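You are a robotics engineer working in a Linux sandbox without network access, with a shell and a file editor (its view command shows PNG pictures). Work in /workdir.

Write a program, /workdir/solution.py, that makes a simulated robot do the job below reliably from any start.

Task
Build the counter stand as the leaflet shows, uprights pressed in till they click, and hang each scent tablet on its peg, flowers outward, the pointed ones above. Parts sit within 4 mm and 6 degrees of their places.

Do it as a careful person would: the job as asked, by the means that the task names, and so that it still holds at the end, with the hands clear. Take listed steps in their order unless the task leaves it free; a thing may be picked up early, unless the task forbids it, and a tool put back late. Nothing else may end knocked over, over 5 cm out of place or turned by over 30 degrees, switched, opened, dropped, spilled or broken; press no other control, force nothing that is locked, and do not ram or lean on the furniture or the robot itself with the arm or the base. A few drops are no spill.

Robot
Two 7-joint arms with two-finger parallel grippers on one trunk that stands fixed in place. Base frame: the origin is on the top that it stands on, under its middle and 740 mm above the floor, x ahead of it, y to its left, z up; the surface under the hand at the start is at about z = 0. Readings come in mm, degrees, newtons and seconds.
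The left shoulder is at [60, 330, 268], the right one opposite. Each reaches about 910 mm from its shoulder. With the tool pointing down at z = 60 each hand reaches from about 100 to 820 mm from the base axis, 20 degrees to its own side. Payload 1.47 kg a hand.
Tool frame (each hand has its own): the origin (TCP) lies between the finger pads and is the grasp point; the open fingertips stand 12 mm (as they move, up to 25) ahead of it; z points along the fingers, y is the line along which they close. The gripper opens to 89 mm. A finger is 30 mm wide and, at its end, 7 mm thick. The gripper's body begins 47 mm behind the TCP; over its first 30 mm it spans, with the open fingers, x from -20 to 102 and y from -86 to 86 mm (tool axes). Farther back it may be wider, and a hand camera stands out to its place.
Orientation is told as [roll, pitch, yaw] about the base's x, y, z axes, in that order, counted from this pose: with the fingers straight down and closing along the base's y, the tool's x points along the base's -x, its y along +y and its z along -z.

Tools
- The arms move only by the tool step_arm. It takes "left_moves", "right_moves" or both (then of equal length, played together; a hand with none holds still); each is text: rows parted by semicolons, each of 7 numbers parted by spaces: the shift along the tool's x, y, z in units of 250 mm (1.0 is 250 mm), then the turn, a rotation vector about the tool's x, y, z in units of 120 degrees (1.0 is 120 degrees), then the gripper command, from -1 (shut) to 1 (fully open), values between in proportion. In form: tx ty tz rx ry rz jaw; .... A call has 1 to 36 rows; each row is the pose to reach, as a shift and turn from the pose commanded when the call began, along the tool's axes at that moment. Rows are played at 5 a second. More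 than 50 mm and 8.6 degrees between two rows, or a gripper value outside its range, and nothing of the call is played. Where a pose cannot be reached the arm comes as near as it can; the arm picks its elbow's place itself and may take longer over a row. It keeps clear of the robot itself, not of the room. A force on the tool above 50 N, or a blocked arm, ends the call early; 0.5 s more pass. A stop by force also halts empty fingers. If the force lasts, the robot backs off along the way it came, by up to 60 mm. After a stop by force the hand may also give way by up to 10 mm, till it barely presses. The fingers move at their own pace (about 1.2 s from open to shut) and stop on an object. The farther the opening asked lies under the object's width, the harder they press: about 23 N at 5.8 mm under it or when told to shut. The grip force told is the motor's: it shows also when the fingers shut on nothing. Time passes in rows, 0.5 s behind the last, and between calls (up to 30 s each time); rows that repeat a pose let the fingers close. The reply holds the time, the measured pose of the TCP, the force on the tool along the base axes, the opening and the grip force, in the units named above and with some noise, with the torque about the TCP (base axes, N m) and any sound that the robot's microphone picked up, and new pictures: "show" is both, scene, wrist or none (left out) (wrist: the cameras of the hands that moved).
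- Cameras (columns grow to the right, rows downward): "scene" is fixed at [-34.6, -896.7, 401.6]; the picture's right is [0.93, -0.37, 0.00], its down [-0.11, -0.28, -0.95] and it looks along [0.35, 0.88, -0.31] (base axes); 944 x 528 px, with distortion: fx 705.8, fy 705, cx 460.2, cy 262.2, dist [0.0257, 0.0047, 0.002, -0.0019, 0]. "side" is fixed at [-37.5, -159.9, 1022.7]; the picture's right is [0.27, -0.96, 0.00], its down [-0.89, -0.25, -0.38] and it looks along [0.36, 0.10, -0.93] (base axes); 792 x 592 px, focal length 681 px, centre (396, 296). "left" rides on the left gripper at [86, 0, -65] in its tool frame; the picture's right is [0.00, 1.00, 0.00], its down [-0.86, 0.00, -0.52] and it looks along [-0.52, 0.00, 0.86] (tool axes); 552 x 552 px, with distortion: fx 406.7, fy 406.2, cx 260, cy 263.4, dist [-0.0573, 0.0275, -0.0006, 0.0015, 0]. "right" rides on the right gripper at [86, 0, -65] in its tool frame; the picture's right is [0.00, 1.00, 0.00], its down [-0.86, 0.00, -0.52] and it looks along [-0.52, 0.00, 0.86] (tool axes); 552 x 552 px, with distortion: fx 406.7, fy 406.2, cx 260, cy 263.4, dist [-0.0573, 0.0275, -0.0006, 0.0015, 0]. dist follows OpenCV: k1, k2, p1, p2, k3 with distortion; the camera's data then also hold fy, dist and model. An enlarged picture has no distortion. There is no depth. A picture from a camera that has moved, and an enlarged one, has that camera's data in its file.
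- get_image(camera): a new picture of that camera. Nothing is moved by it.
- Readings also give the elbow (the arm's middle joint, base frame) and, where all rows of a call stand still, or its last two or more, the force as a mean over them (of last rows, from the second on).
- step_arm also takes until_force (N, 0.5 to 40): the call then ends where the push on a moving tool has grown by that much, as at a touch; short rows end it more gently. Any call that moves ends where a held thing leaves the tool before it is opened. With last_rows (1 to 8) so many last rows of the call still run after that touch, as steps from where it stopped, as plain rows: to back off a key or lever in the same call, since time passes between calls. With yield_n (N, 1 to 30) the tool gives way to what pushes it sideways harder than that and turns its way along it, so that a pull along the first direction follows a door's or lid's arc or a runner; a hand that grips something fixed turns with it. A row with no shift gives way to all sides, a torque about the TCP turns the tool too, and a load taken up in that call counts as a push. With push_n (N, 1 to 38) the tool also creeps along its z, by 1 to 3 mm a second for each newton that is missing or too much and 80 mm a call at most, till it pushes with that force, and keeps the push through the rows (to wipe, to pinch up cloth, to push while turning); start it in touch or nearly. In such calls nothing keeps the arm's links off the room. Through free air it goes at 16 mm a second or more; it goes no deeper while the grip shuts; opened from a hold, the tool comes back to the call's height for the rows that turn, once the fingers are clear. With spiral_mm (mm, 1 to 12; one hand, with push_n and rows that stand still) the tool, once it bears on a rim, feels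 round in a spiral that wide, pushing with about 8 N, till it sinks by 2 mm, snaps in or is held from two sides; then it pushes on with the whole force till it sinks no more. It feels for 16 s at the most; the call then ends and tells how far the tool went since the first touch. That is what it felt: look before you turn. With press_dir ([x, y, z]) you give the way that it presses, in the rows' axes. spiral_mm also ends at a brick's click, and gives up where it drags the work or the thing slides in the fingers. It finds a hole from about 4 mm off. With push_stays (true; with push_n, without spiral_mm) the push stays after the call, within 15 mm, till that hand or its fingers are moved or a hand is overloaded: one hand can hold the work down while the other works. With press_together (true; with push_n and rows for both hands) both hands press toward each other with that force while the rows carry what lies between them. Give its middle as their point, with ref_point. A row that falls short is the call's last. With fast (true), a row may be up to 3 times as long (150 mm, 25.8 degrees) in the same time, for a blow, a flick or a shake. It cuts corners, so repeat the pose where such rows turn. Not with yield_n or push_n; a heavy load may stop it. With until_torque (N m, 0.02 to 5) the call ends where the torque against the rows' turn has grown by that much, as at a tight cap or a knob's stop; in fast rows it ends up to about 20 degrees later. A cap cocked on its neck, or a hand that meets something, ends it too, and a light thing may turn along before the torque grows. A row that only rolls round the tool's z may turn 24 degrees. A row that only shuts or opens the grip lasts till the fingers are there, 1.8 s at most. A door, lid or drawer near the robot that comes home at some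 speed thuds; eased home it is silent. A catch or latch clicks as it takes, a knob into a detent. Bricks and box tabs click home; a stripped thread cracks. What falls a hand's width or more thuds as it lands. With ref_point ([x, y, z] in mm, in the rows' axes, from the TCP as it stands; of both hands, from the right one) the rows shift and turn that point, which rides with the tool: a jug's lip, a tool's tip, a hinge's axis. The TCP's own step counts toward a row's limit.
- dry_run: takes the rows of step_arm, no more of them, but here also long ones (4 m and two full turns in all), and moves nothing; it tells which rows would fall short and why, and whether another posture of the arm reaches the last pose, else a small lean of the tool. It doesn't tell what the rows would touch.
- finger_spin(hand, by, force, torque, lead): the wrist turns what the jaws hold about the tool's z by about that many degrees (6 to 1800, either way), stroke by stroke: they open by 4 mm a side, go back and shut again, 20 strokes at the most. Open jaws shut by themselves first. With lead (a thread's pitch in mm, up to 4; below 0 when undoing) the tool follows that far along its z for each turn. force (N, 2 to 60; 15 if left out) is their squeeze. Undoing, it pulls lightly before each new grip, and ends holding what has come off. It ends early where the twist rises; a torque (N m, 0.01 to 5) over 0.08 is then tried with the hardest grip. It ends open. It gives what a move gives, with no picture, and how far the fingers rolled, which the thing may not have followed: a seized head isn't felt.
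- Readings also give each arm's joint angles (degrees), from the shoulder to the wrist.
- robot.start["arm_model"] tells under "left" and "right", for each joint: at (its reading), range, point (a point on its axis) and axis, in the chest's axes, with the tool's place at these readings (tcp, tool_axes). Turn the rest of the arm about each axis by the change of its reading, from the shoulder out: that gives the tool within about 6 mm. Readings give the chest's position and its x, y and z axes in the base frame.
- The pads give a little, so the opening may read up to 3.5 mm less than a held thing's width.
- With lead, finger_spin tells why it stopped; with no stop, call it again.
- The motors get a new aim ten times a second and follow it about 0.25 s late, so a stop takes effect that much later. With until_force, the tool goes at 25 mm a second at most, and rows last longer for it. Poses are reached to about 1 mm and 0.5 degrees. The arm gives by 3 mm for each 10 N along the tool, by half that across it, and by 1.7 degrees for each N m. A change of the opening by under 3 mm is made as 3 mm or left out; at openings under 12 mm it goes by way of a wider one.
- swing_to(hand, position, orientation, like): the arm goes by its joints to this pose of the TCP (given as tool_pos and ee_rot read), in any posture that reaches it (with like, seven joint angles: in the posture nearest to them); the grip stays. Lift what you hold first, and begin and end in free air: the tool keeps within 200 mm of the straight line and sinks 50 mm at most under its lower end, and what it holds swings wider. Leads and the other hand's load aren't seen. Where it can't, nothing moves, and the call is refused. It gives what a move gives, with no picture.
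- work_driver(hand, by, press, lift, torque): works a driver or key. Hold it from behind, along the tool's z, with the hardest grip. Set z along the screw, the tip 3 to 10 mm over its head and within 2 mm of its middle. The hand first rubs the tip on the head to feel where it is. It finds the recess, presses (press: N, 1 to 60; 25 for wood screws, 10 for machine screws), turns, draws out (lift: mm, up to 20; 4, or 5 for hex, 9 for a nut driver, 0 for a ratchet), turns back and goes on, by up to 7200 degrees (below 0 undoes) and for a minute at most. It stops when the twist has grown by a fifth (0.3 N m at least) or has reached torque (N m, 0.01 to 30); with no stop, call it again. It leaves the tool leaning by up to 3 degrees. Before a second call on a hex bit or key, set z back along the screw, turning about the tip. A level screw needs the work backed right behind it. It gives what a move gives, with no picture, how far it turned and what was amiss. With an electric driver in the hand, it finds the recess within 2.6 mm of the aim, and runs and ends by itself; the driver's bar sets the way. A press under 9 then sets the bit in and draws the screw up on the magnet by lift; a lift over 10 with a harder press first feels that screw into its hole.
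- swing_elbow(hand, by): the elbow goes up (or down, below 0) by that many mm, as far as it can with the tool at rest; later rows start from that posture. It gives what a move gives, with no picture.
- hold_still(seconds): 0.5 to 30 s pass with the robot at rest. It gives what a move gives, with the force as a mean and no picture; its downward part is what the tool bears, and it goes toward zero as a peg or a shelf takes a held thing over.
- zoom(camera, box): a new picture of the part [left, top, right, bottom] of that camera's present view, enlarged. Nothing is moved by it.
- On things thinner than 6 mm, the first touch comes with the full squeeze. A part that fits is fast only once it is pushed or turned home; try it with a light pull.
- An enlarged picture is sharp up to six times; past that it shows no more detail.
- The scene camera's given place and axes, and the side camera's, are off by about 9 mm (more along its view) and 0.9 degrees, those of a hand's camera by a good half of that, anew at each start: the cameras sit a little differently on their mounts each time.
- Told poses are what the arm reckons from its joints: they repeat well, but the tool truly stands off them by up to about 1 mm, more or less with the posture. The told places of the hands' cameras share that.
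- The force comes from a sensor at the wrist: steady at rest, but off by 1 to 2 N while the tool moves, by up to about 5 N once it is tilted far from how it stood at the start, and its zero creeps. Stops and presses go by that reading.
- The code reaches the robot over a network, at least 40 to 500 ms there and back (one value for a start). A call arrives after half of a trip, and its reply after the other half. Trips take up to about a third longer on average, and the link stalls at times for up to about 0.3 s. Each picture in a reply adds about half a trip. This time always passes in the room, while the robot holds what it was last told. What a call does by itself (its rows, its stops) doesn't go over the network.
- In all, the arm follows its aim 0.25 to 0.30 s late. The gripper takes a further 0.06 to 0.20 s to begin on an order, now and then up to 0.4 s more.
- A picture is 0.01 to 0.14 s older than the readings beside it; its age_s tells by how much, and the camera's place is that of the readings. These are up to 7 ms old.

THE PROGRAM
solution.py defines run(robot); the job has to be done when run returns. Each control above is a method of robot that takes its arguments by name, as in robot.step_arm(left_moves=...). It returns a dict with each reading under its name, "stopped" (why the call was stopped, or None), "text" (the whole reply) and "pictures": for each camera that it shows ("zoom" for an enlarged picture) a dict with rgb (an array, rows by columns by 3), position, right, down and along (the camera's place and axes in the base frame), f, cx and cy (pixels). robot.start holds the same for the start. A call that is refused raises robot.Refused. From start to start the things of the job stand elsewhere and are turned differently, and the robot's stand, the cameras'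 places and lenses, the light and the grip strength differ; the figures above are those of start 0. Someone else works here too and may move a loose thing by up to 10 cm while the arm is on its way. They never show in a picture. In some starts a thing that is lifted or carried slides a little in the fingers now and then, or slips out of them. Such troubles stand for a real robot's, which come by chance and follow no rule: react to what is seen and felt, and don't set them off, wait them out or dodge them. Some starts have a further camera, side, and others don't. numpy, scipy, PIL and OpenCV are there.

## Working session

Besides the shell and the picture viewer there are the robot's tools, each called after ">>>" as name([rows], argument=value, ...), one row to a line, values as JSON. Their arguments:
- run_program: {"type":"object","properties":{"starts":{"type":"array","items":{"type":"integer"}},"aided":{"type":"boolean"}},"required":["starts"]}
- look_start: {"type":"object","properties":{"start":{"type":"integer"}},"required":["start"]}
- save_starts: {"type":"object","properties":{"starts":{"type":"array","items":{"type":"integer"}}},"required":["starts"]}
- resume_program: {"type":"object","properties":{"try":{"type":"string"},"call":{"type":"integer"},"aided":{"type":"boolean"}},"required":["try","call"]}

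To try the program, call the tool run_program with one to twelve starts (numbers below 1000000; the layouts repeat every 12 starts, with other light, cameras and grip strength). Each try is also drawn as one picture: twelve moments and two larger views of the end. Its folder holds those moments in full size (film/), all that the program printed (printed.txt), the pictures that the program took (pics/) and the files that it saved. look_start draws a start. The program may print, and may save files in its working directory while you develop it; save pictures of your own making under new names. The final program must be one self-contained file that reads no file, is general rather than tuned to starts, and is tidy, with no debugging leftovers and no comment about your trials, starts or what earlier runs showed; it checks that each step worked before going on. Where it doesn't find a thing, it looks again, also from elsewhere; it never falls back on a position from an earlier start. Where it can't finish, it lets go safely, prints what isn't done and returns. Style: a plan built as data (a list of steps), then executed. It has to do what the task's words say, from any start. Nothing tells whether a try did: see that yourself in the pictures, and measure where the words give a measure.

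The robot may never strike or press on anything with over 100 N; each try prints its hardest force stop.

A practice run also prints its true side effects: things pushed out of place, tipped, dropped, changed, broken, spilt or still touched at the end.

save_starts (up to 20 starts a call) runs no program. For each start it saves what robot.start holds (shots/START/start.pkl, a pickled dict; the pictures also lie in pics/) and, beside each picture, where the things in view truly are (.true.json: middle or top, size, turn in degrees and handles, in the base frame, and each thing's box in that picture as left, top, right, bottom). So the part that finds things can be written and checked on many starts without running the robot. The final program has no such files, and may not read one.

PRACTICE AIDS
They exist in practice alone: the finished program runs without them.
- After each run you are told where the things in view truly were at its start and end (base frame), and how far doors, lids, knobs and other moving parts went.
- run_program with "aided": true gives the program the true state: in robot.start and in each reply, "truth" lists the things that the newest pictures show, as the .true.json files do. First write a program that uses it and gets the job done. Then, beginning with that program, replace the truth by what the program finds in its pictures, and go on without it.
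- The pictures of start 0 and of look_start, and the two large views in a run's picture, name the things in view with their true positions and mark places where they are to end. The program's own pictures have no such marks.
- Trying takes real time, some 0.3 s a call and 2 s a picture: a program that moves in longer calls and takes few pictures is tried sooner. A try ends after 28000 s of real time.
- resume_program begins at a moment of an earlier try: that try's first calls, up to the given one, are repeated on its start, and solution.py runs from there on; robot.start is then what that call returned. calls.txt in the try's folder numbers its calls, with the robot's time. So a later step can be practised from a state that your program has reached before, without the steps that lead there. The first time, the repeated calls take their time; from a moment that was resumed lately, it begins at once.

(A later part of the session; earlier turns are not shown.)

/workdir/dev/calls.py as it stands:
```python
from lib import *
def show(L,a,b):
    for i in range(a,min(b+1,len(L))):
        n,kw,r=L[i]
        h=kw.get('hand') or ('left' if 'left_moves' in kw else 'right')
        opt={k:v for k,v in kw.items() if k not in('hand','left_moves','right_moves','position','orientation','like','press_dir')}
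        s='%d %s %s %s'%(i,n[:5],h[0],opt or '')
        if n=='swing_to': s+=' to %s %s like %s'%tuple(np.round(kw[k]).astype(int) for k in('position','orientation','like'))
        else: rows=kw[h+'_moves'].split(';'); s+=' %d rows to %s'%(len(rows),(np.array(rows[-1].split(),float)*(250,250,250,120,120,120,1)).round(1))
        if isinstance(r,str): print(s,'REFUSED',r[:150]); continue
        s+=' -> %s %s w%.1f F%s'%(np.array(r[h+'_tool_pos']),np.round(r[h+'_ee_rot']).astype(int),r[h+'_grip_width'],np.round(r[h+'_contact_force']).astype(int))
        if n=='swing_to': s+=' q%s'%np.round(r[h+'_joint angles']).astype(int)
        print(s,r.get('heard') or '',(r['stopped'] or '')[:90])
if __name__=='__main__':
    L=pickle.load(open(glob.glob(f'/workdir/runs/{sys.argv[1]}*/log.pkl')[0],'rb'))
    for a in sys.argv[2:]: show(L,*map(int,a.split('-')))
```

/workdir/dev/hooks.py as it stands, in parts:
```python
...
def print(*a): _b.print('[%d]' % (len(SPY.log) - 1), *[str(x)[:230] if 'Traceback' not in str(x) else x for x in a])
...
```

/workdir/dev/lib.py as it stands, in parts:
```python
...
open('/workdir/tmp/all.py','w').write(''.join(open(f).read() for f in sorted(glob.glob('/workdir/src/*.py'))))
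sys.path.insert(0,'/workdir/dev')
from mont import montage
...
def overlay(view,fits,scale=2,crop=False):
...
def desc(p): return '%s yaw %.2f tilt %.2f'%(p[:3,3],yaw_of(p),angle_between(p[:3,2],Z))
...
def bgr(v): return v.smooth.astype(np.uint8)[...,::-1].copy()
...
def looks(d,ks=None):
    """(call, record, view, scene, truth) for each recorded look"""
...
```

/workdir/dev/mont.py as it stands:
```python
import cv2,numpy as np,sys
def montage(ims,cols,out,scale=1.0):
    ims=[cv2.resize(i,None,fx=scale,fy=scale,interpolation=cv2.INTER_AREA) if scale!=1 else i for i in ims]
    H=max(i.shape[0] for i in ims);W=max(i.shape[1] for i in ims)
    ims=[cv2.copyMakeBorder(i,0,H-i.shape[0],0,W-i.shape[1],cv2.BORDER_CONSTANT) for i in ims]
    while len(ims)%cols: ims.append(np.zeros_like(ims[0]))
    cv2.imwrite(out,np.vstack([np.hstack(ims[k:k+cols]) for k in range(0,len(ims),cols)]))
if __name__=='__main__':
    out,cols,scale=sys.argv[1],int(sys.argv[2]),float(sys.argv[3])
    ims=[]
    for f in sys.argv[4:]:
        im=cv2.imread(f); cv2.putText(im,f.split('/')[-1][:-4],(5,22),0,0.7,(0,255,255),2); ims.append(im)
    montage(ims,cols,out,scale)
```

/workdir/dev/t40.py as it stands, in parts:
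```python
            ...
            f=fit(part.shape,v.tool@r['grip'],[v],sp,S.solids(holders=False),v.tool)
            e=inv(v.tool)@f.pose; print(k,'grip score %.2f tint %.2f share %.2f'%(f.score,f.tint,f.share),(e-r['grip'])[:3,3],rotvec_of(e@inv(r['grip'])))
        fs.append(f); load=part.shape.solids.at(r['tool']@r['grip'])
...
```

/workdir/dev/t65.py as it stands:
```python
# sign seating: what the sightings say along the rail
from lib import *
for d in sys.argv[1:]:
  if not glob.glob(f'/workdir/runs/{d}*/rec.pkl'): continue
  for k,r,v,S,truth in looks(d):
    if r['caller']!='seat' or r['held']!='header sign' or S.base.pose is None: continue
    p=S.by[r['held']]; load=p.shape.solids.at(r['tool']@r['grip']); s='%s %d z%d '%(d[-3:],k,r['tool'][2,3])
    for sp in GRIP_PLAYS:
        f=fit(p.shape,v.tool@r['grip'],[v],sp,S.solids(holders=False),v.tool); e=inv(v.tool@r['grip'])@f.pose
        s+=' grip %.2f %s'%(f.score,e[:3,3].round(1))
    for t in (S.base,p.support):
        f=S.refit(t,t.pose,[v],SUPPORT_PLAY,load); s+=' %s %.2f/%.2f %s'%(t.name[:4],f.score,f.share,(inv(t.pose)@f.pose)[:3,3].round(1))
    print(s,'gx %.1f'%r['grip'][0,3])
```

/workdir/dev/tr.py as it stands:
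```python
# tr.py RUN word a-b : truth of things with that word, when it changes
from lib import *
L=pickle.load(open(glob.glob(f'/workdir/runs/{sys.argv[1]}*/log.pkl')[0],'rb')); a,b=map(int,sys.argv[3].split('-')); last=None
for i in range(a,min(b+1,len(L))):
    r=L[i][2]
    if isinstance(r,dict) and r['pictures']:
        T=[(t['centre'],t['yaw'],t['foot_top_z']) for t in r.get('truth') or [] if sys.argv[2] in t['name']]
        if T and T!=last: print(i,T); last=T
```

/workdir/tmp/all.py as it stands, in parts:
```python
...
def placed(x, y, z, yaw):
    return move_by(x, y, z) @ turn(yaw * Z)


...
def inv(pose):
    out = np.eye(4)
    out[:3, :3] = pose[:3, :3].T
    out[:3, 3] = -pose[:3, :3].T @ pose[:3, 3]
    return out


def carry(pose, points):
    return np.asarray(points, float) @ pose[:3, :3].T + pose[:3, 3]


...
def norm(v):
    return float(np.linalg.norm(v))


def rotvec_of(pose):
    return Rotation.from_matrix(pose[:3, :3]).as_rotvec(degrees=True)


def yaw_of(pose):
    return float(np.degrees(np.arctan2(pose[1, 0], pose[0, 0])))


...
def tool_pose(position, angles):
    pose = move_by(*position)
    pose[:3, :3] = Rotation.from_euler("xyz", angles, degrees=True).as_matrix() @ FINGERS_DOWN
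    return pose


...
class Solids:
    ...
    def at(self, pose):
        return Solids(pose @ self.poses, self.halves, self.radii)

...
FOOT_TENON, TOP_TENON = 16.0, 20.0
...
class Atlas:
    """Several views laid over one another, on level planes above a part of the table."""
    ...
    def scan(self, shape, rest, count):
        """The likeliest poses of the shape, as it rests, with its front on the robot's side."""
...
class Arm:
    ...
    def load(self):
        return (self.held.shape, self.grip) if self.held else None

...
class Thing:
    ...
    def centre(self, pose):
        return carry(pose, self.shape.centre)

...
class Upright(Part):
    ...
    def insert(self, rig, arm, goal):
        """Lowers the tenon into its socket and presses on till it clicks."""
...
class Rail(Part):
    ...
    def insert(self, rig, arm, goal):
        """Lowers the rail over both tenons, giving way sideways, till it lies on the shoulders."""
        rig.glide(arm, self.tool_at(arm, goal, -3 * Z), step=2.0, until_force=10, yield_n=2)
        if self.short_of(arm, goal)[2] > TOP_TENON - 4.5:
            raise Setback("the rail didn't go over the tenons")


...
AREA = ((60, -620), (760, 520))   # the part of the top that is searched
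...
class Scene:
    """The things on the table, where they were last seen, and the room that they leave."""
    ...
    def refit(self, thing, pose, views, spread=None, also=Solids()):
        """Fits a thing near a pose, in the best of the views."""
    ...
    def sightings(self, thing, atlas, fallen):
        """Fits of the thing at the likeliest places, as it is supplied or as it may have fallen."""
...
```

View /workdir/tmp/a.png

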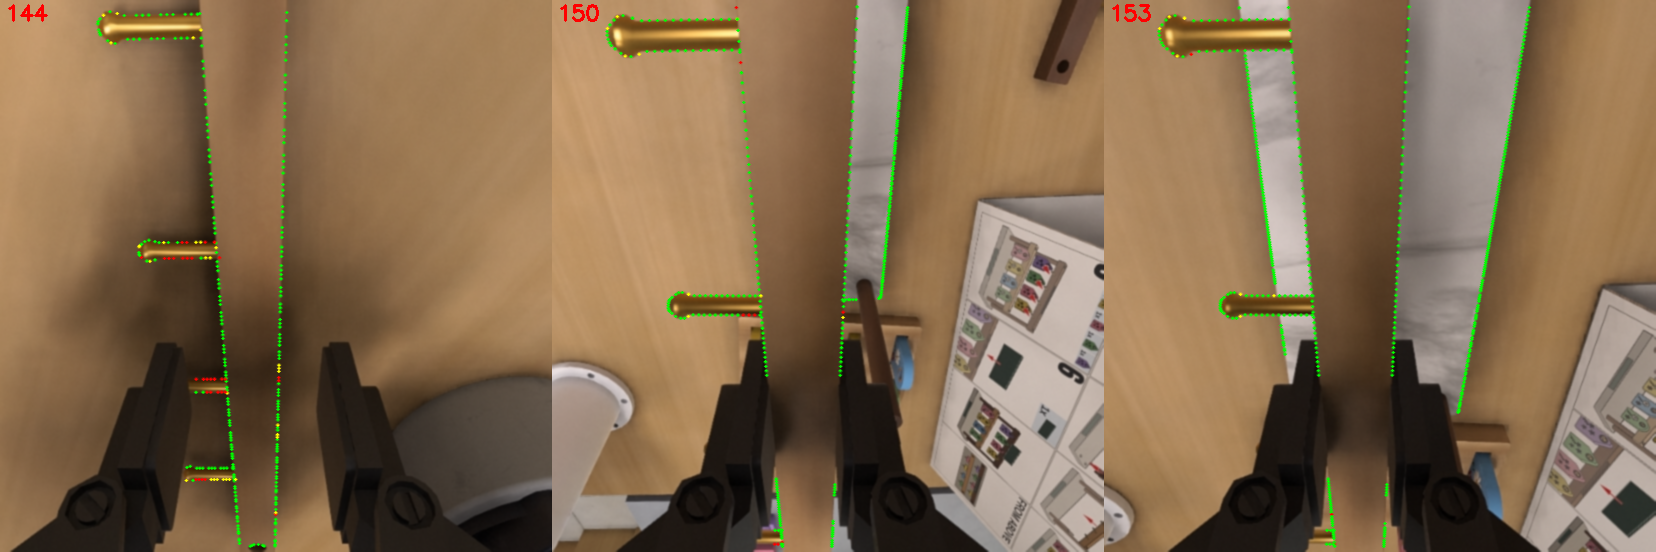

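```bash
cd /workdir; export OMP_NUM_THREADS=1; cat > dev/t66.py <<'EOF'
# base estimate against truth and against where the uprights clicked in
from lib import *
for d in sorted(g for a in sys.argv[1:] for g in glob.glob(f'/workdir/runs/{a}*')):
    if not os.path.exists(d+'/rec.pkl'): continue
    L=pickle.load(open(d+'/log.pkl','rb')); rec=pickle.load(open(d+'/rec.pkl','rb')); S=Scene(); by={t.name:t for t in S.things}
    t=next(t for _,_,r in L[1:] if isinstance(r,dict) for t in r.get('truth') or [] if 'base' in t['name']); T=np.array([*t['centre'][:2],0])
    ks=sorted(rec); s=d[-3:]; last=None
    for k in ks:
        b=rec[k]['things']['base'][0]
        if b is not None and (last is None or norm(b-last)>1e-6) and k<140: s+=' %d:%s'%(k,(b[:3,:3].T@(b[:3,3]-T)).round(1)); last=b
    print(s); s='      touch-base:'
    for i,(n,kw,r) in enumerate(L):
        if isinstance(r,dict) and 'snap' in str(r.get('heard')) and i<200:
            k=max(k for k in ks if k<i); q=rec[k]; h=q['arm']; p=by[q['held']]; b=q['things']['base'][0]
            r=L[i+1][2]; tool=tool_pose(r[h+'_tool_pos'],r[h+'_ee_rot']); at=carry(inv(b@p.seat)@tool@q['grip'],(0,0,FOOT_TENON))-FOOT_TENON*Z
            s+=' %s%s%s'%(h[0],at.round(1),'S' if any('spiral_mm' in L[j][1] for j in range(k,i)) else '')
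    print(s)
EOF
python3 dev/t66.py 020 017; python3 dev/calls.py 020_start129 245-293 | cut -c1-170 | grep -v wrist
```

```text
120 15:[10.1  1.3  0. ] 28:[-1.   0.8 -0.1] 44:[ 1.1 -0.3 -0.2] 109:[-1.1  0.8  0.1]
      touch-base: r[-0.4  0.4 -3.3] l[0.9 3.8 0.3] l[ 1.7  1.3 -3.7]S l[ 1.4  0.5 -3.2]
121 15:[ 8.5 -6.8  0. ] 28:[-0.1  0.5 -1.2] 44:[-1.  -1.   0.2] 87:[-0.   1.5 -0.5]
      touch-base: l[ 0.9  4.7 -3.5]S l[-1.9  1.1 -2.8] l[-1.  -0.3  2.1] l[-1.5  0.8 -3.1]S
122 15:[-4.6  8.9  0. ] 29:[-1.  -0.7 -0.1] 45:[-0.3 -0.3  0.3] 95:[-0.9 -0.7 -0. ]
      touch-base: l[-0.6  1.5 -3.6] l[ 1.8 -0.3 -3.6] l[ 0.6  0.9 -2. ] l[ 1.2  1.5 -2.6]
124 15:[4.5 1.4 0. ] 27:[-1.  -0.7 -0.6] 43:[-1.2 -1.  -0.2]
      touch-base: l[ 1.6  1.4 -3.3] l[ 0.8  1.2 -1.5] l[ 2.1  2.4 -3. ] l[ 2.3  3.1 -3.3]S
125 15:[ -4.8 -15.9   0. ] 29:[ 0.9 -1.1 -0.4] 45:[ 1.8 -0.6  0.5]
      touch-base: l[-0.2  1.2 -0.1] l[-1.7  0.5  0.8] l[-1.   0.8 -2.9]S l[-0.1  2.3 -3.2]S
126 14:[-3.7 -2.6  0. ] 27:[-1.9 -0.1 -0. ] 43:[-0.4 -1.1  0.2]
      touch-base: r[-2.   1.2 -3.6] r[-0.9  2.3 -1.2] r[-0.1  1.3 -2.2] r[-0.3 -0.4 -3.1]
127 15:[2.7 8.5 0. ] 29:[ 0.1  0.8 -0.3] 45:[-0.8  2.1 -0.4]
      touch-base: l[ 0.3 -1.2 -3.1] l[ 1.2 -1.5 -0.1] l[ 1.1 -0.7 -3.3]S l[ 0.9 -0.7 -2.5]
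128 15:[-2.2  7.3  0. ] 29:[-0.1  0.7 -0.2] 45:[-1.  -0.9  0.4]
      touch-base: l[ 0.6  2.9 -3.5] l[ 1.4  0.5 -2.6] l[ 0.5  2.4 -2.5] l[ 1.3  0.8 -3. ]S
129 15:[6. 6. 0.] 29:[ 2.9 -0.2  0.1] 45:[-0.3  0.2  0.1] 66:[3.2 1.2 0.9]
      touch-base: l[-1.3 -1.8 -2.4] l[ 2.9 -3.9 -4.2]S l[-2.8 -1.1  0.1] l[-2.1 -0.8 -0.2]S
130 15:[-0.9 -0.4  0. ] 29:[-0.  -0.6 -0.2] 45:[-0.4 -0.1  0.3]
      touch-base: l[ 1.5  0.5 -3.3] l[ 2.4  0.6 -2.1] l[0.3 0.6 0.5] l[-1.2 -4.4 -3.7]S
131 16:[ 2.2 -5.3  0. ] 29:[-0.3 -0.7  0.3] 45:[ 0.4 -0.3  0.2]
      touch-base: l[ 0.4  1.8 -3.1] l[-0.8  1.2  0.3] l[ 1.1  2.9 -2. ]S l[ 1.1  0.7 -3.3]
132 15:[ 1.1 -0.6  0. ] 28:[ 0.3 -0.1 -0.5] 44:[-0.7  0.7  0.6]
      touch-base: l[ 2.6  1.9 -3.5] l[ 5.1  1.1 -2.4] l[ 0.6 -0.2 -4. ] l[ 1.   0.8 -4.6]S
133 15:[0.5 7.5 0. ] 28:[0.5 0.2 0.1] 44:[-0.4  0.9  0.1]
      touch-base: l[ 0.5  1.4 -2.7] l[ 2.   0.1 -3.9] l[-0.1  0.4 -1.7] l[-0.2 -0.9 -3.5]S
134 15:[-3.8  5.   0. ] 29:[-1.5 -0.7 -0.4] 45:[ 0.1 -0.6  0.2]
      touch-base: l[ 3.9  4.9 -4.1]S l[-1.1  0.7 -0.8] l[ 0.3 -0.8 -1. ] l[-0.1  1.6 -0.5]
135 15:[ 1.3 -8.8  0. ] 29:[0.5 0.2 0.3] 45:[ 0.3 -0.2  0.4]
      touch-base: l[ 0.7  0.5 -2. ] l[-0.7 -0.2  0.4] l[-0.   0.1 -0.3] l[ 0.3  0.6 -0.1]S
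246 swing l  to [314 130 242] [ 11  -7 160] like [ 88 -41 -48 139 -17  73  35] -> [315.  129.4 242.2] [ 11  -7 160] w17.9 F[ 0 -1  0] q[ 84 -39 -45 139 -14  72  32]  
247 swing l  to [210 126 105] [  0 -15 -90] like [ 82 -57 -52 176 -45  46 166] -> [210.1 126.2 104.7] [  0 -15 -90] w17.9 F[0 0 0] q[ 78 -55 -47 177 -40  43 162]  
248 step_ l  1 rows to [ 0.  0. 25.  0.  0.  0. -1.] -> [209.7 119.9  81.2] [  0 -15 -90] w17.9 F[ 0  0 -1]  
250 step_ l {'until_force': 5} 11 rows to [11.2  0.1 40.7 -0.1 -1.2 -0.1 -1. ] -> [210.4 119.7  38.6] [  0 -16 -90] w17.9 F[0 0 0]  
251 step_ l {'until_force': 2.5} 12 rows to [ 3.1  0.  11.6  0.   0.   0.  -1. ] -> [210.5 119.7  32.4] [  0 -16 -90] w17.9 F[0 0 1]  stopped in row 9 (left hand): the fo
252 step_ l  2 rows to [ 0.   0.   0.   0.   0.   0.  -0.2] -> [210.5 119.6  32.4] [  0 -16 -90] w34.4 F[0 0 0]  
253 step_ l  5 rows to [ -0.    0.  -61.9  -0.   -0.   -0.   -0.2] -> [210.2 137.6  92. ] [  0 -16 -90] w34.4 F[0 0 1]  
255 step_ r  2 rows to [ 0.   0.   0.   0.   0.   0.  -0.1] -> [ -36.4 -860.6  400.6] [ -7 -16  -6] w40.3 F[0 0 0]  
256 swing l  to [210 137 142] [  0 -16 -90] like [ 76 -66 -42 175 -35  55 160] -> [210.6 137.3 142.1] [  0 -16 -90] w34.4 F[ 0 -1  0] q[ 72 -64 -38 176 -30  53 156]  
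257 swing l  to [375 378 262] [ 17   1 -53] like [ 17 -45 -15 151 -26  63 142] -> [375.1 378.5 261.5] [ 17   1 -52] w34.4 F[0 0 0] q[ 16 -45 -14 151 -26  62 142]  
258 swing l  to [359 580 328] [ 17  15 -27] like [-42 -24  12 128 -17  70 125] -> [359.1 580.  328.3] [ 16  14 -27] w34.4 F[ 0 -1  1] q[-42 -24  11 127 -17  70 124]  
259 swing l  to [248 765 330] [  4  10 -11] like [-101   -3   38  104   -9   78  107] -> [247.6 764.9 329.8] [  4  10 -11] w34.4 F[ 0 -1  1] q[-97  -3  34 104  -9  78 108
260 swing l  to [-36 860 401] [  7 -16   6] like [-160   18   65   80    0   85   90] -> [-35.7 859.9 401.1] [  7 -16   6] w34.4 F[-1  0  1] q[-156   16   59   80    3   
261 swing r  to [ 360 -773  336] [-7 -8 63] like [-98  12  43  89   2  79  61] -> [ 358.5 -772.7  336.5] [-8 -8 63] w40.3 F[0 0 0] q[-95  11  39  89   4  79  60]  
262 swing r  to [ 567 -445  287] [ -5  -3 132] like [-42   8  29  98   2  73  35] -> [ 566.3 -444.7  286.6] [ -5  -3 132] w40.3 F[1 0 0] q[-41   8  28  98   2  74  34]  
263 swing r  to [494 -84 249] [  -2    0 -159] like [ 15   5  14 108   1  68   8] -> [494.  -85.  249.3] [  -2    0 -159] w40.3 F[0 0 0] q[ 13   5  16 108   1  68   8]  
264 swing r  to [210 119 218] [  0   0 -90] like [ 72   1   0 117   0  62 -18] -> [209.8 118.5 218.7] [  0   0 -90] w40.3 F[0 0 0] q[ 53   1  19 117  -1  62 -18]  
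265 swing r  to [210 119 168] [  0   0 -90] like [ 72   5   0 122   0  54 -18] -> [209.9 118.  167.3] [  0   0 -90] w40.3 F[0 0 1] q[ 70   5   2 122   0  54 -18]  
267 step_ r  5 rows to [  2.3   0.  109.6   0.2   0.    0.1  -0.1] -> [210.7 120.8  58.6] [  0   0 -90] w40.3 F[0 0 0]  
269 step_ r {'until_force': 8} 7 rows to [-0.1 -0.5 28.8  0.2  0.1  0.  -0.1] -> [209.5 121.3  29.9] [  0   0 -90] w40.3 F[0 0 0]  
270 step_ r  2 rows to [ 0.  0.  0.  0.  0.  0. -1.] -> [209.5 121.4  29.9] [  0   0 -90] w17.9 F[0 1 0]  
271 step_ r {'until_force': 25} 8 rows to [ -0.1  -0.  -35.    0.    0.    0.   -1. ] -> [209.7 121.   64.9] [  0   0 -90] w17.9 F[ 0  0 -1]  
272 step_ r  5 rows to [  -0.2   -0.1 -110.     0.     0.     0.    -1. ] -> [211.2 120.5 175.1] [  0   0 -90] w17.9 F[ 0  0 -1]  
273 swing r  to [390 -90 189] [  0   0 -45] like [ 36  -9   0 134   0  56 -99] -> [388.1 -88.4 189.1] [  0   0 -45] w17.9 F[-5  5  0] q[ 38  -9  -2 134   0  56 -98]  
274 step_ r  5 rows to [  0.   0. 110.   0.   0.   0.  -1.] -> [387.8 -87.9  81.2] [  0   0 -45] w17.9 F[-6  6  2]  
276 step_ r {'until_force': 5} 11 rows to [ 1.2  0.1 42.2 -0.   0.1 -0.1 -1. ] -> [387.9 -87.7  54.1] [  0   0 -45] w17.9 F[-3  4  0]  stopped in row 9 (right hand): the 
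277 step_ r {'until_force': 2.5} 30 rows to [ 0.5  0.  29.3 -0.   0.  -0.  -1. ] -> [387.8 -87.7  54.1] [  0   0 -45] w17.9 F[-3  3  0]  stopped in row 3 (right hand): th
278 step_ r  6 rows to [ 0.  0.  0.  0.  0.  0. -1.] -> [387.7 -87.9  54.1] [  0   0 -45] w17.9 F[-4  5  0]  
279 step_ r  10 rows to [  -0.6   -0.  -134.9    0.    -0.1    0.1   -1. ] -> [388.1 -88.6 187.5] [  0   1 -45] w17.9 F[-3  4 -3]  
280 swing r  to [ 210 -149  189] [  0   0 -90] like [ 50 -49   0 162   0  67 -40] -> [ 212.2 -148.6  188.7] [  0   0 -89] w18.5 F[ 6  0 -2] q[ 50 -49   0 162   0  66 -41]
281 step_ r  5 rows to [ -0.2  -0.  110.    0.    0.    0.   -1. ] -> [ 212.4 -147.8   81.2] [  0   0 -89] w18.5 F[6 0 1]  
283 step_ r {'until_force': 5} 11 rows to [-1.2 -0.2 41.5 -0.1  3.   0.7 -1. ] -> [ 212.8 -148.5   55.4] [  1   2 -89] w18.5 F[ 4  0 -2]  stopped in row 9 (right hand): t
284 step_ r {'until_force': 2.5} 30 rows to [-1.  -0.1 29.9 -0.1  1.3  0.3 -1. ] -> [ 213.2 -149.    56.3] [  1   2 -89] w18.5 F[ 6 -1 -1]  stopped in row 2 (right hand):
285 step_ r  6 rows to [ 0.  0.  0.  0.  0.  0. -1.] -> [ 212.5 -148.8   56.4] [  0   2 -89] w18.5 F[ 8  0 -2]  
286 step_ r  10 rows to [   4.8    0.3 -133.5    0.1   -1.7   -0.4   -1. ] -> [ 211.8 -149.7  188. ] [  0   1 -89] w18.5 F[ 7  0 -4]  
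287 swing r  to [450 -90 189] [   0    3 -136] like [ 31  -2   0 126   1  52 -13] -> [448.9 -85.7 190.8] [   0    3 -135] w17.9 F[-8  4  4] q[ 33  -2  -1 126   1  53 -14]
288 step_ r  5 rows to [ -5.9  -0.2 109.8   0.    0.    0.   -1. ] -> [447.8 -84.3 157.9] [   0    4 -135] w17.9 F[-8 -2  7]  stopped in row 4 (right hand): the force on 
289 step_ r  6 rows to [ 0.  0.  0.  0.  0.  0. -1.] -> [448.  -83.8 157.6] [   0    4 -136] w17.9 F[-8 -3  6]  
290 step_ r  3 rows to [  1.7   0.1 -31.5   0.    0.    0.   -1. ] -> [447.8 -84.2 184.7] [   0    3 -136] w17.9 F[-4  1 -4]  
291 swing r  to [210 -59 189] [  0   3 -91] like [ 60 -32   0 153   2  56 -30] -> [210.  -59.2 190. ] [  0   3 -91] w17.9 F[ 0  0 -1] q[ 59 -32   1 153   2  56 -31]  
292 step_ r  5 rows to [ -5.9  -0.2 109.8   0.    0.    0.   -1. ] -> [212.7 -54.   92.3] [  1   4 -90] w17.9 F[-3 -1 26]  
```

```bash
cd /workdir; export OMP_NUM_THREADS=1; cat > tmp/x.py <<'EOF'
import sys; sys.path.insert(0,'/workdir/dev')
from lib import *
rec=pickle.load(open('runs/020_start129/rec.pkl','rb')); last={}
for k,r in rec.items():
    if k<150: last={n:p for n,(p,_) in r['things'].items()}; continue
    for n,(p,pl) in r['things'].items():
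        q=last[n]
        if (p is None)!=(q is None) or (p is not None and norm(p-q)>2):
            if 'upright' not in n: print(k,n,p is not None and desc(p))
        last[n]=p
ims=[]
for k,r,v,S,t in looks('020_start129',range(227,246)):
    im=bgr(v); cv2.putText(im,str(k),(5,20),0,.7,(0,0,255),2); ims.append(cv2.resize(im,(368,368)))
while len(ims)%4: ims.append(ims[0]*0)
cv2.imwrite('tmp/a.png',np.vstack([np.hstack(ims[i:i+4]) for i in range(0,len(ims),4)]))
EOF
python3 tmp/x.py
```

```text
150 plain rail False
169 base False
175 base [382.17 -19.34   0.04] yaw -92.46 tilt 0.16
175 leaflet [ 525.43 -291.34    1.33] yaw -90.34 tilt 0.17
175 yellow arched tablet [ 301.3  -234.77    5.98] yaw -97.16 tilt 0.26
175 blue arched tablet [ 459.04 -254.59    6.32] yaw -97.14 tilt 0.34
175 green arched tablet [ 345.48 -308.53    6.24] yaw -96.58 tilt 0.05
175 purple pointed tablet [ 293.   -301.69    6.36] yaw -96.85 tilt 0.04
175 pink pointed tablet [ 354.07 -242.33    6.49] yaw -97.09 tilt 0.21
175 yellow pointed tablet [ 407.   -248.27    6.44] yaw -97.41 tilt 0.15
199 plain rail [330. 390.   0.] yaw -135.00 tilt 0.00
202 plain rail [330.86 388.26   0.51] yaw -135.07 tilt 0.06
211 plain rail False
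230 base False
238 pink arched tablet [ 396.61 -315.68    6.19] yaw -97.51 tilt 0.16
238 yellow arched tablet [ 302.35 -236.02    5.99] yaw 83.33 tilt 0.19
238 green arched tablet [ 343.39 -308.68    6.22] yaw -97.34 tilt 0.05
238 green pointed tablet [ 450.14 -322.49    6.12] yaw -99.49 tilt 0.48
249 base [ 662.98 -535.66    0.  ] yaw -40.38 tilt 0.00
249 yellow arched tablet [ 304.62 -221.24   20.98] yaw 173.16 tilt 90.06
249 purple pointed tablet [ 291.68 -301.82    6.35] yaw -95.14 tilt 0.27
254 plain rail [210. 120.   0.] yaw -90.00 tilt 0.00
275 plain rail False
```

View /workdir/tmp/a.png

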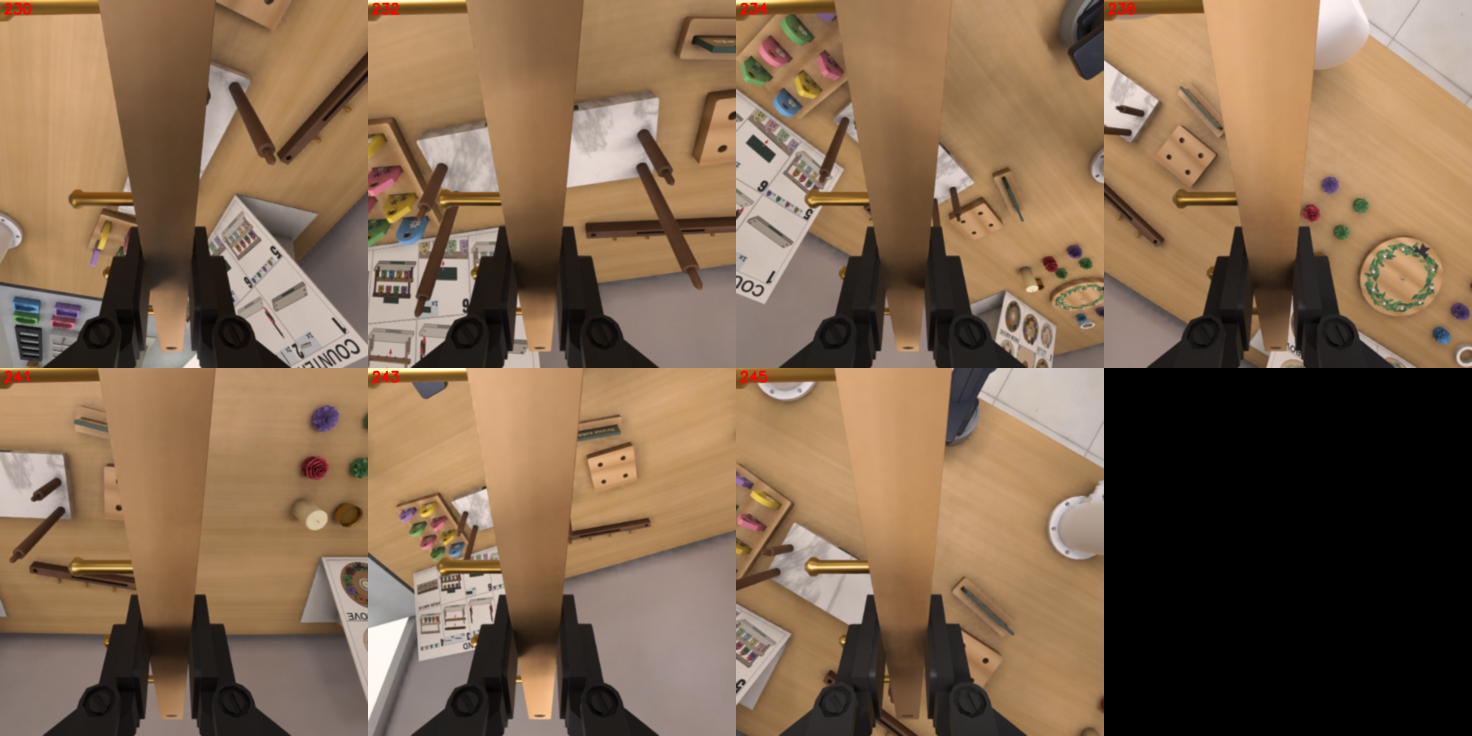

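```bash
cd /workdir; export OMP_NUM_THREADS=1; cat > dev/poses.py <<'EOF'
# poses.py RUN word a-b : the program's pose of things, when it changes
from lib import *
rec=pickle.load(open(glob.glob(f'/workdir/runs/{sys.argv[1]}*/rec.pkl')[0],'rb')); a,b=map(int,sys.argv[3].split('-')); last={}; by={t.name:t for t in Scene().things}
for k,r in rec.items():
    for n,(p,pl) in r['things'].items():
        q=last.get(n); last[n]=p
        if a<=k<=b and sys.argv[2] in n and ((p is None)!=(q is None) or (p is not None and norm(p-q)>.7)):
            print(k,r['caller'],n,p is not None and '%s yaw %.0f rot %s'%(by[n].centre(p).round(1),yaw_of(p),rotvec_of(inv(placed(0,0,0,yaw_of(p)))@p).round()),'placed'*int(pl))
EOF
python3 dev/poses.py 020_start133 sign 390-541; python3 dev/tr.py 020_start133 sign 390-541; echo; python3 dev/poses.py 020_start131 "purple" 270-330;  python3 dev/tr.py 020_start131 pointed 270-330 | cut -c1-250;  python3 dev/calls.py 020_start128 365-370 | cut -c1-170;  python3 dev/t65.py 020_start128; python3 dev/t40.py 020_start133:{420,422,427}
```

```text
406 seat header sign False 
418 seat header sign [315.2  71.7 230. ] yaw -113 rot [ 0. -0.  0.] 
422 views_of header sign [310.6  62.4 224.1] yaw -113 rot [ 0.  0. -0.] placed
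425 sight_part header sign [311.6  62.7 227.3] yaw -113 rot [ 0.  5. -0.] 
427 sight_part header sign [310.6  63.1 227.3] yaw -113 rot [ 0.  5. -0.] 
431 views_of header sign False 
439 sight_part header sign [309.9  63.4 228. ] yaw -114 rot [ 0.  4. -0.] 
442 views_of header sign False 
455 sight_part header sign [310.1  62.8 228.3] yaw -113 rot [ 1.  5. -0.] 
457 sight_part header sign [310.9  66.1 228.4] yaw -113 rot [ 1.  4. -0.] 
461 views_of header sign False 
476 sight_part header sign [309.8  62.5 227.5] yaw -113 rot [ 2.  5. -0.] 
479 views_of header sign False 
493 sight_part header sign [310.5  63.2 226.4] yaw -114 rot [-0.  3.  0.] 
495 sight_part header sign [309.4  63.5 226.4] yaw -113 rot [-0.  3.  0.] 
499 views_of header sign False 
506 sight_part header sign [310.   63.1 226.9] yaw -114 rot [ 1.  4. -0.] 
514 seat header sign False 
529 seat header sign [309.8  62.7 225.3] yaw -113 rot [ 0.  0. -0.] 
532 views_of header sign [310.6  62.4 224.1] yaw -113 rot [ 0.  0. -0.] placed
398 [([194.0, 337.0, 31.0], -58.0, [6.0, 56.0])]
406 [([311.0, 63.0, 379.0], 67.0, [354.0, 404.0])]
409 [([311.0, 65.0, 242.0], 67.0, [217.0, 267.0])]
418 [([314.0, 74.0, 229.0], 67.0, [199.0, 259.0])]
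514 [([314.0, 71.0, 381.0], 67.0, [354.0, 408.0])]
518 [([309.0, 59.0, 377.0], -113.0, [350.0, 403.0])]
521 [([310.0, 63.0, 237.0], -113.0, [212.0, 263.0])]
529 [([308.0, 64.0, 224.0], -113.0, [199.0, 249.0])]

287 views_of purple pointed tablet False 
311 sight_part purple pointed tablet [ 143.1 -188.3   25.9] yaw 142 rot [-106.   39.   92.] 
314 views_of purple pointed tablet False 
329 sight_part purple pointed tablet [ 148.5 -195.8   36.9] yaw -93 rot [ 1.  0. -0.] 
272 [([149.0, -195.0, 37.0], -94.0, [6.0, 68.0]), ([308.0, -205.0, 37.0], -94.0, [6.0, 68.0]), ([206.0, -131.0, 37.0], -94.0, [6.0, 68.0]), ([259.0, -134.0, 37.0], -93.0, [6.0, 68.0])]
365 step_ l {'until_force': 8.0} 7 rows to [-0.  0. 31.  0.  0.  0. -1.] -> [402.7  70.8 259.2] [ 0  0 86] w5.9 F[1 0 1]  
366 step_ l {'show': 'wrist'} 1 rows to [ 0.  0.  0.  0.  0.  0. -1.] -> [402.7  70.8 259.5] [ 0  0 86] w5.9 F[1 0 1]  
367 step_ l {'until_force': 8.0} 1 rows to [ 0.1  0.1  0.6  0.  -0.1  0.3 -1. ] -> [402.7  70.8 259.3] [ 0  0 86] w5.9 F[1 0 1]  
368 step_ l {'until_force': 8.0} 2 rows to [ 1.9 -0.  -6.   0.   6.  -0.  -1. ] -> [402.1  68.7 265.2] [ 0  6 86] w5.9 F[1 0 0]  
369 step_ l {'until_force': 2.5} 14 rows to [-1.1  0.  10.4  0.   0.   0.  -1. ] -> [402.7  68.6 259. ] [ 0  6 86] w5.9 F[1 0 1]  stopped in row 12 (left hand): the force
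370 step_ l  6 rows to [ 0.  0.  0.  0.  0.  0. -1.] -> [402.   69.2 258.9] [ 0  6 86] w5.9 F[1 0 1]  
128 363 z400  grip 0.92 [-0.4 -0.   0.3] grip 0.93 [ 0.4 -0.   0.7] base 0.98/0.50 [ 0.4  1.7 -0.1] slot 0.88/0.41 [1.2 1.4 0.4] gx 0.0
128 366 z259  grip 0.92 [ 0.3 -0.   0. ] grip 0.89 [-0.5  0.  -1.7] base 1.00/0.29 [ 0.   2.1 -0.1] slot 0.80/0.25 [ 1.2  1.5 -0.2] gx -0.4
128 373 z400  grip 0.86 [-0.1  0.   0. ] grip 0.95 [ 0.8 -0.  -1.8] base 0.99/0.49 [ 0.6  1.9 -0.1] slot 0.87/0.41 [1.2 1.5 0.3] gx -0.2
128 376 z259  grip 0.91 [ 0.6  0.  -0.2] grip 0.97 [ 1.4  0.  -1.4] base 0.99/0.29 [0.  2.5 0. ] slot 0.82/0.25 [ 1.   1.4 -0.2] gx -0.2
427 header sign score 0.82 tint 0.82 share 0.97 [311.64  64.83 202.42] yaw -113.34 tilt 4.66 -> [315.38  72.94 202.03] yaw -113.48 tilt 5.11 [8.98 1.06]
    truth header sign [314.0, 74.0, 229.0] 67.0 [199.0, 259.0]
```

View /workdir/tmp/a.png

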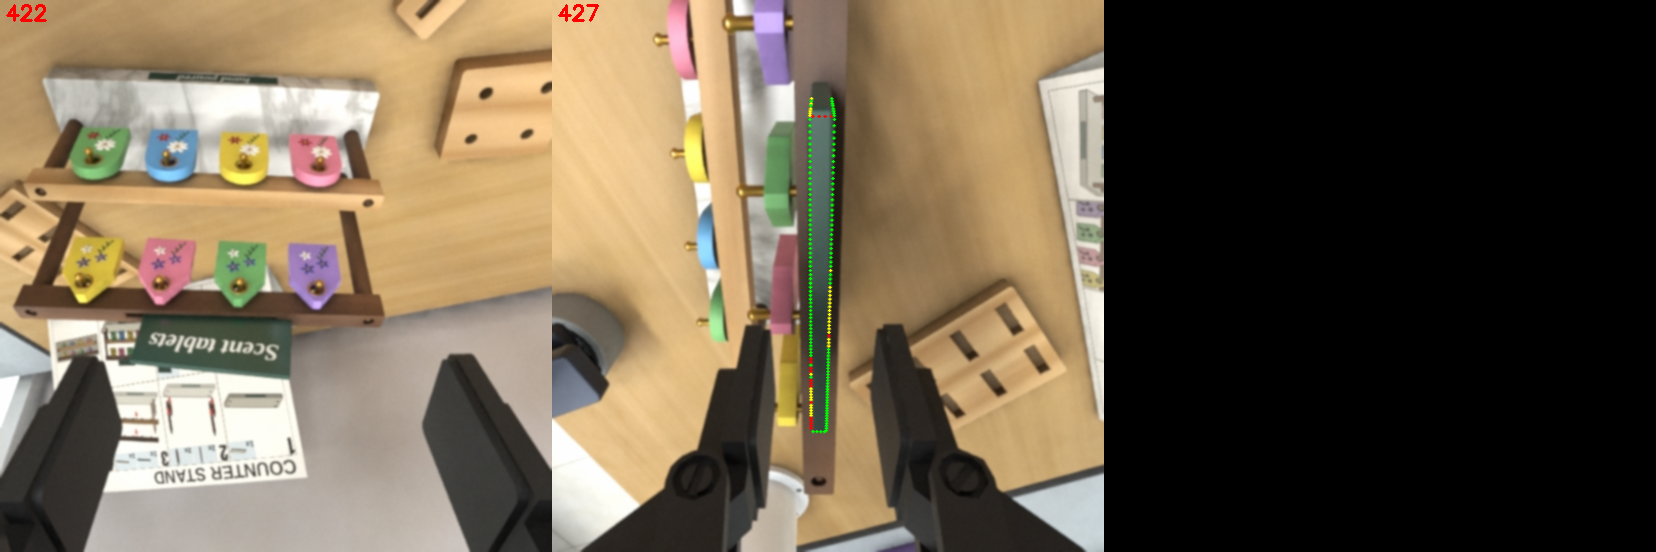

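```bash
cd /workdir; export OMP_NUM_THREADS=1; python3 dev/t65.py 020_start133; python3 dev/calls.py 020_start133 406-416 | cut -c1-170; python3 dev/t40.py 020_start131:{280,282,311}; python3 dev/calls.py 020_start131 276-282 | cut -c1-170;
```

```text
133 406 z399  grip 0.70 [ 0.3 -0.3  0.2] grip 0.95 [ 2.1  0.3 -2.7] base 0.98/0.15 [0.3 0.6 0. ] slot 0.88/0.50 [ 0.4 -0.1  0.1] gx 0.3
133 409 z262  grip 0.96 [ 0.1 -0.3  0.2] grip 0.89 [-7.  -0.3  2.3] base 1.00/0.05 [ 0.   0.2 -0. ] slot 0.84/0.28 [-0.8 -0.5  0.5] gx -1.0
133 514 z400  grip 0.51 [-0.1 -0.3  0. ] grip 0.79 [-6.2 -0.3  4.5] base 0.99/0.33 [ 0.5 -0.4 -0. ] slot 0.87/0.48 [ 1.3 -1.5  0. ] gx 0.3
133 518 z395  grip 0.67 [ 0.   0.1 -0. ] grip 0.83 [ 4.5 -0.1 -1.7] base 1.00/0.35 [ 0.1 -0.5  0. ] slot 0.95/0.46 [ 0.4 -1.3  0.2] gx -6.8
133 521 z257  grip 0.91 [-0.1  0.3 -0. ] grip 0.96 [ 1.6 -0.3 -1.3] base 1.00/0.04 [ 0.  -0.5  0. ] slot 0.77/0.29 [ 0.3 -1.6  0.2] gx -10.8
406 step_ r {'show': 'wrist'} 1 rows to [ 0.  0.  0.  0.  0.  0. -1.] -> [314.9  73.4 399.8] [   0  -15 -113] w5.9 F[ 0  0 -1]  
407 step_ r  5 rows to [ 29.1  -0.4 102.9   0.2  -0.   -0.1  -1. ] -> [315.9  74.6 294.1] [   0  -15 -113] w5.9 F[0 0 0]  
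408 step_ r {'until_force': 8.0} 7 rows to [ 7.9  0.  30.   0.   0.   0.  -1. ] -> [314.8  75.  262. ] [   0  -15 -113] w5.9 F[0 0 0]  
409 step_ r {'show': 'wrist'} 1 rows to [ 0.  0.  0.  0.  0.  0. -1.] -> [315.   75.  262.4] [   0  -15 -113] w5.9 F[0 0 0]  
410 step_ r {'until_force': 8.0} 1 rows to [ 1.5  0.4 -0.1 -0.3  0.2  0.2 -1. ] -> [316.3  75.5 262.3] [   0  -15 -113] w5.9 F[ 0  0 -1]  
411 step_ r {'until_force': 8.0} 2 rows to [-2.8  0.  -4.  -0.  -6.  -0.  -1. ] -> [315.7  74.5 266.5] [   0  -21 -113] w5.9 F[ 0 -1 -1]  
412 step_ r {'until_force': 2.5} 14 rows to [ 3.7 -0.   9.8  0.   0.   0.  -1. ] -> [316.   74.4 258. ] [   0  -21 -113] w5.9 F[ 0  0 -1]  stopped in row 14 (right hand):
413 step_ r  1 rows to [-0.5  0.  -1.3  0.   0.   0.  -1. ] -> [316.1  74.4 260.4] [   0  -21 -113] w5.9 F[ 0  0 -1]  
414 step_ r {'until_force': 2.5} 35 rows to [15.9 -0.  -6.   0.   0.   0.  -1. ] -> [322.3  89.5 259.6] [   0  -21 -113] w5.9 F[ 0 -1 -1]  
415 step_ r {'until_force': 4} 20 rows to [-0.6 -0.  15.5  0.   6.   0.  -1. ] -> [320.7  84.6 253.5] [   0  -15 -113] w5.9 F[0 0 0]  stopped in row 16 (right hand): the 
416 step_ r  2 rows to [ 0.   0.   0.   0.   0.   0.  -0.4] -> [320.7  84.6 253.5] [   0  -15 -113] w25.9 F[0 0 0]  
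282 purple pointed tablet score 0.43 tint 0.90 share 0.82 [ 206.15 -553.28    6.03] yaw -87.46 tilt 0.21 -> [ 200.57 -558.42    5.95] yaw -88.44 tilt 0.34 [7.64 0.98]
    truth pointed scent tablet [149.0, -195.0, 37.0] -94.0 [6.0, 68.0]
311 purple pointed tablet score 0.53 tint 0.62 share 1.00 [ 139.91 -157.57   28.87] yaw 141.91 tilt 95.53 -> [ 146.7  -164.55   29.14] yaw 134.89 tilt 95.14 [9.16 2.41]
    truth pointed scent tablet [149.0, -195.0, 37.0] -94.0 [6.0, 68.0]
276 swing l  to [231  -3 347] [  0 -20  18] like [ 73 -21   2 121 -19  82 -85] -> [231.   -2.4 347. ] [  0 -20  18] w88.7 F[1 0 0] q[ 72 -22   2 121 -19  82 -85]  
277 swing l  to [440 156 347] [-12 -14 106] like [ 15 -12  18 110 -15  83 -41] -> [440.2 156.9 346.8] [-12 -13 106] w88.7 F[1 0 0] q[ 15 -12  17 111 -14  82 -41]  
278 swing l  to [509 449 340] [ -11   -2 -168] like [-44  -2  34 100 -10  83   3] -> [508.7 449.6 340.2] [ -10   -2 -168] w88.7 F[1 1 0] q[-41  -1  31 100 -10  84   3]  
279 swing l  to [342 751 351] [  1  -1 -81] like [-102    8   49   90   -5   84   46] -> [342.3 751.  351. ] [  1  -1 -81] w88.7 F[1 1 0] q[-98   8  45  90  -4  84  46]  
280 swing l  to [-36 860 401] [  7 -16   6] like [-160   18   65   80    0   85   90] -> [-35.8 860.5 401.2] [  7 -16   6] w88.7 F[0 1 0] q[-156   16   59   80    3   85 
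281 swing r  to [ 191 -554  210] [ 0 -7  3] like [-65 -46   0 158   7  66 109] -> [ 190.9 -553.7  210.7] [ 0 -7  2] w53.6 F[ 0 -1  0] q[-65 -47   0 158   7  66 110]  
282 step_ r {'show': 'wrist'} 1 rows to [0.  0.  0.  0.  0.  0.  0.2] -> [ 190.8 -553.7  210.5] [ 0 -7  2] w53.6 F[0 0 0]  
```

View /workdir/tmp/a.png

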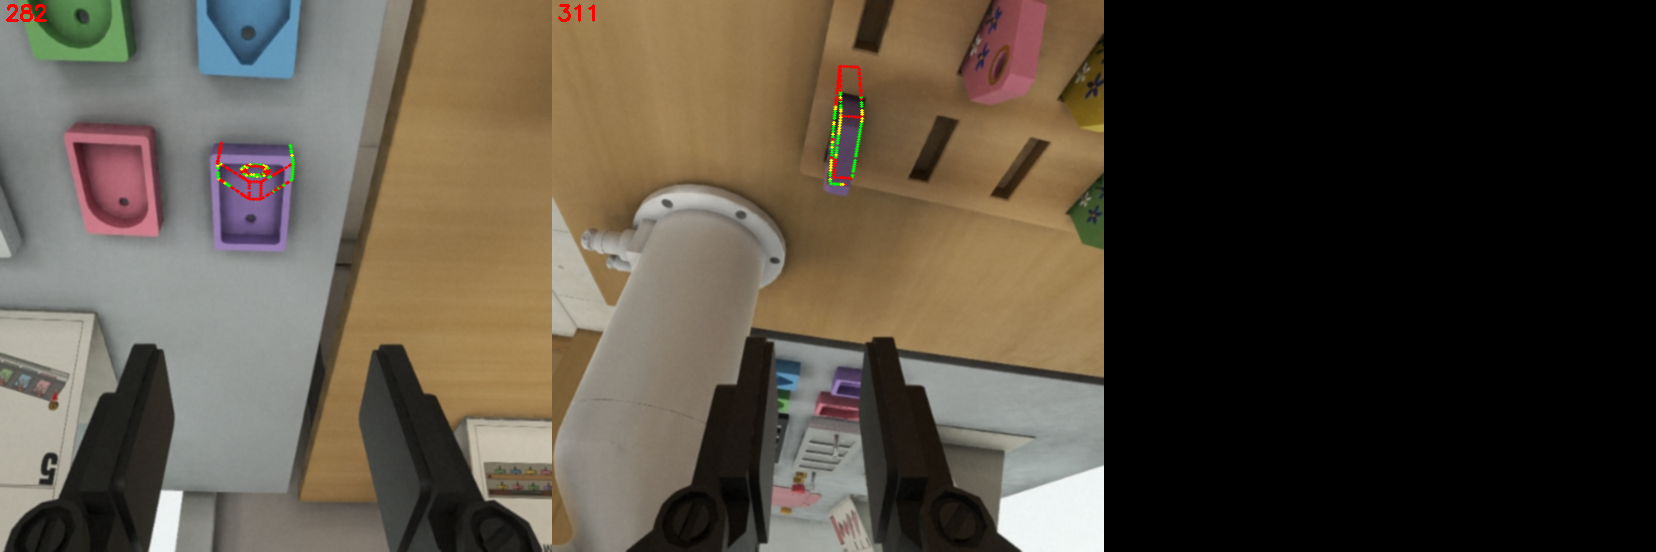

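```bash
cd /workdir; export OMP_NUM_THREADS=1; cat > dev/t67.py <<'EOF'
# t67.py RUN a-b partname x y yaw: fits of a standing thing in recorded views
from lib import *
a,b=map(int,sys.argv[2].split('-')); R=list(looks(sys.argv[1],range(a,b+1))); V=[x[2] for x in R]; S=R[-1][3]; p=S.by[sys.argv[3]]
for k,r,v,_,_ in R:
    last=[x for x in R if x[1]['arm']==r['arm']][-1][2]; v.lens=last.lens
pose=placed(*map(float,sys.argv[4:6]),0,float(sys.argv[6]))@p.supplied; p.pose=None; ims=[]
for (k,*_),v in zip(R,V):
    f=S.refit(p,pose,[v])
    if f.share>0:
        print(k,'score %.2f tint %.2f share %.2f'%(f.score,f.tint,f.share),desc(f.pose)); im=overlay(v,[f],3,True); s=300/max(im.shape); im=cv2.resize(im,None,fx=s,fy=s); o=np.zeros((300,300,3),np.uint8); o[:im.shape[0],:im.shape[1]]=im; cv2.putText(o,str(k),(5,20),0,.7,(0,0,255),2); ims.append(o)
f=S.refit(p,pose,V); print('all: score %.2f tint %.2f share %.2f'%(f.score,f.tint,f.share),desc(f.pose))
A=Atlas(V,*AREA)
for seed in A.scan(p.shape,p.supplied,6): print('seed',desc(seed))
for f in S.sightings(p,A,False): print('sight q %.2f share %.2f n %d'%(f.quality,f.share,len(f.matches)),desc(f.pose))
while len(ims)%5: ims.append(ims[0]*0)
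cv2.imwrite('tmp/a.png',np.vstack([np.hstack(ims[i:i+5]) for i in range(0,len(ims),5)]))
EOF
python3 dev/t67.py 020_start131 283-293 "purple pointed tablet" 149 -195 -94;  python3 dev/t67.py 020_start131 0-56 "purple pointed tablet" 149 -195 -94
```

```text
all: score 0.00 tint 0.00 share 0.00 [ 145.95 -187.01    6.54] yaw -87.41 tilt 0.37
seed [ 204. -566.    6.] yaw -90.00 tilt 0.00
seed [ 237. -554.    6.] yaw -90.00 tilt 0.00
seed [ 273. -566.    6.] yaw -90.00 tilt 0.00
seed [ 231. -584.    6.] yaw 0.00 tilt 0.00
seed [ 261. -536.    6.] yaw 0.00 tilt 0.00
seed [ 213. -536.    6.] yaw 0.00 tilt 0.00
sight q 0.37 share 0.79 n 3 [ 207.06 -564.62    5.95] yaw -82.34 tilt 0.02
sight q 0.35 share 0.79 n 3 [ 238.97 -562.71    5.99] yaw -71.97 tilt 0.03
14 score 0.95 tint 0.78 share 0.74 [ 147.16 -193.59    5.99] yaw -94.22 tilt 0.03
29 score 0.04 tint 0.05 share 0.75 [ 150.21 -194.99    6.  ] yaw -93.70 tilt 0.01
35 score 0.92 tint 0.85 share 0.75 [ 148.31 -194.7     6.  ] yaw -93.46 tilt 0.02
45 score 0.84 tint 0.92 share 0.75 [ 148.38 -195.11    6.  ] yaw -93.86 tilt 0.14
47 score 0.97 tint 0.95 share 0.75 [ 148.41 -195.16    6.  ] yaw -93.75 tilt 0.13
all: score 0.67 tint 0.71 share 0.75 [ 148.44 -195.16    6.  ] yaw -93.76 tilt 0.21
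seed [ 147. -194.    6.] yaw -90.00 tilt 0.00
seed [ 204. -551.    6.] yaw -90.00 tilt 0.00
seed [ 261. -548.    6.] yaw -90.00 tilt 0.00
seed [ 237. -548.    6.] yaw -90.00 tilt 0.00
seed [ 225. -581.    6.] yaw 0.00 tilt 0.00
seed [ 258. -581.    6.] yaw 0.00 tilt 0.00
sight q 0.68 share 0.75 n 3 [ 148.43 -195.16    6.  ] yaw -93.74 tilt 0.21
sight q 0.72 share 0.75 n 1 [ 206.1  -553.27    6.02] yaw -87.54 tilt 0.15
sight q 0.69 share 0.75 n 1 [ 260.52 -547.58    6.  ] yaw -100.75 tilt 0.14Traceback (most recent call last):
  File "/workdir/dev/t67.py", line 16, in <module>
    cv2.imwrite('tmp/a.png',np.vstack([np.hstack(ims[i:i+5]) for i in range(0,len(ims),5)]))
                            ~~~~~~~~~^^^^^^^^^^^^^^^^^^^^^^^^^^^^^^^^^^^^^^^^^^^^^^^^^^^^^^
    return _nx.concatenate(arrs, 0, dtype=dtype, casting=casting)
           ~~~~~~~~~~~~~~~^^^^^^^^^^^^^^^^^^^^^^^^^^^^^^^^^^^^^^^
ValueError: need at least one array to concatenate
```

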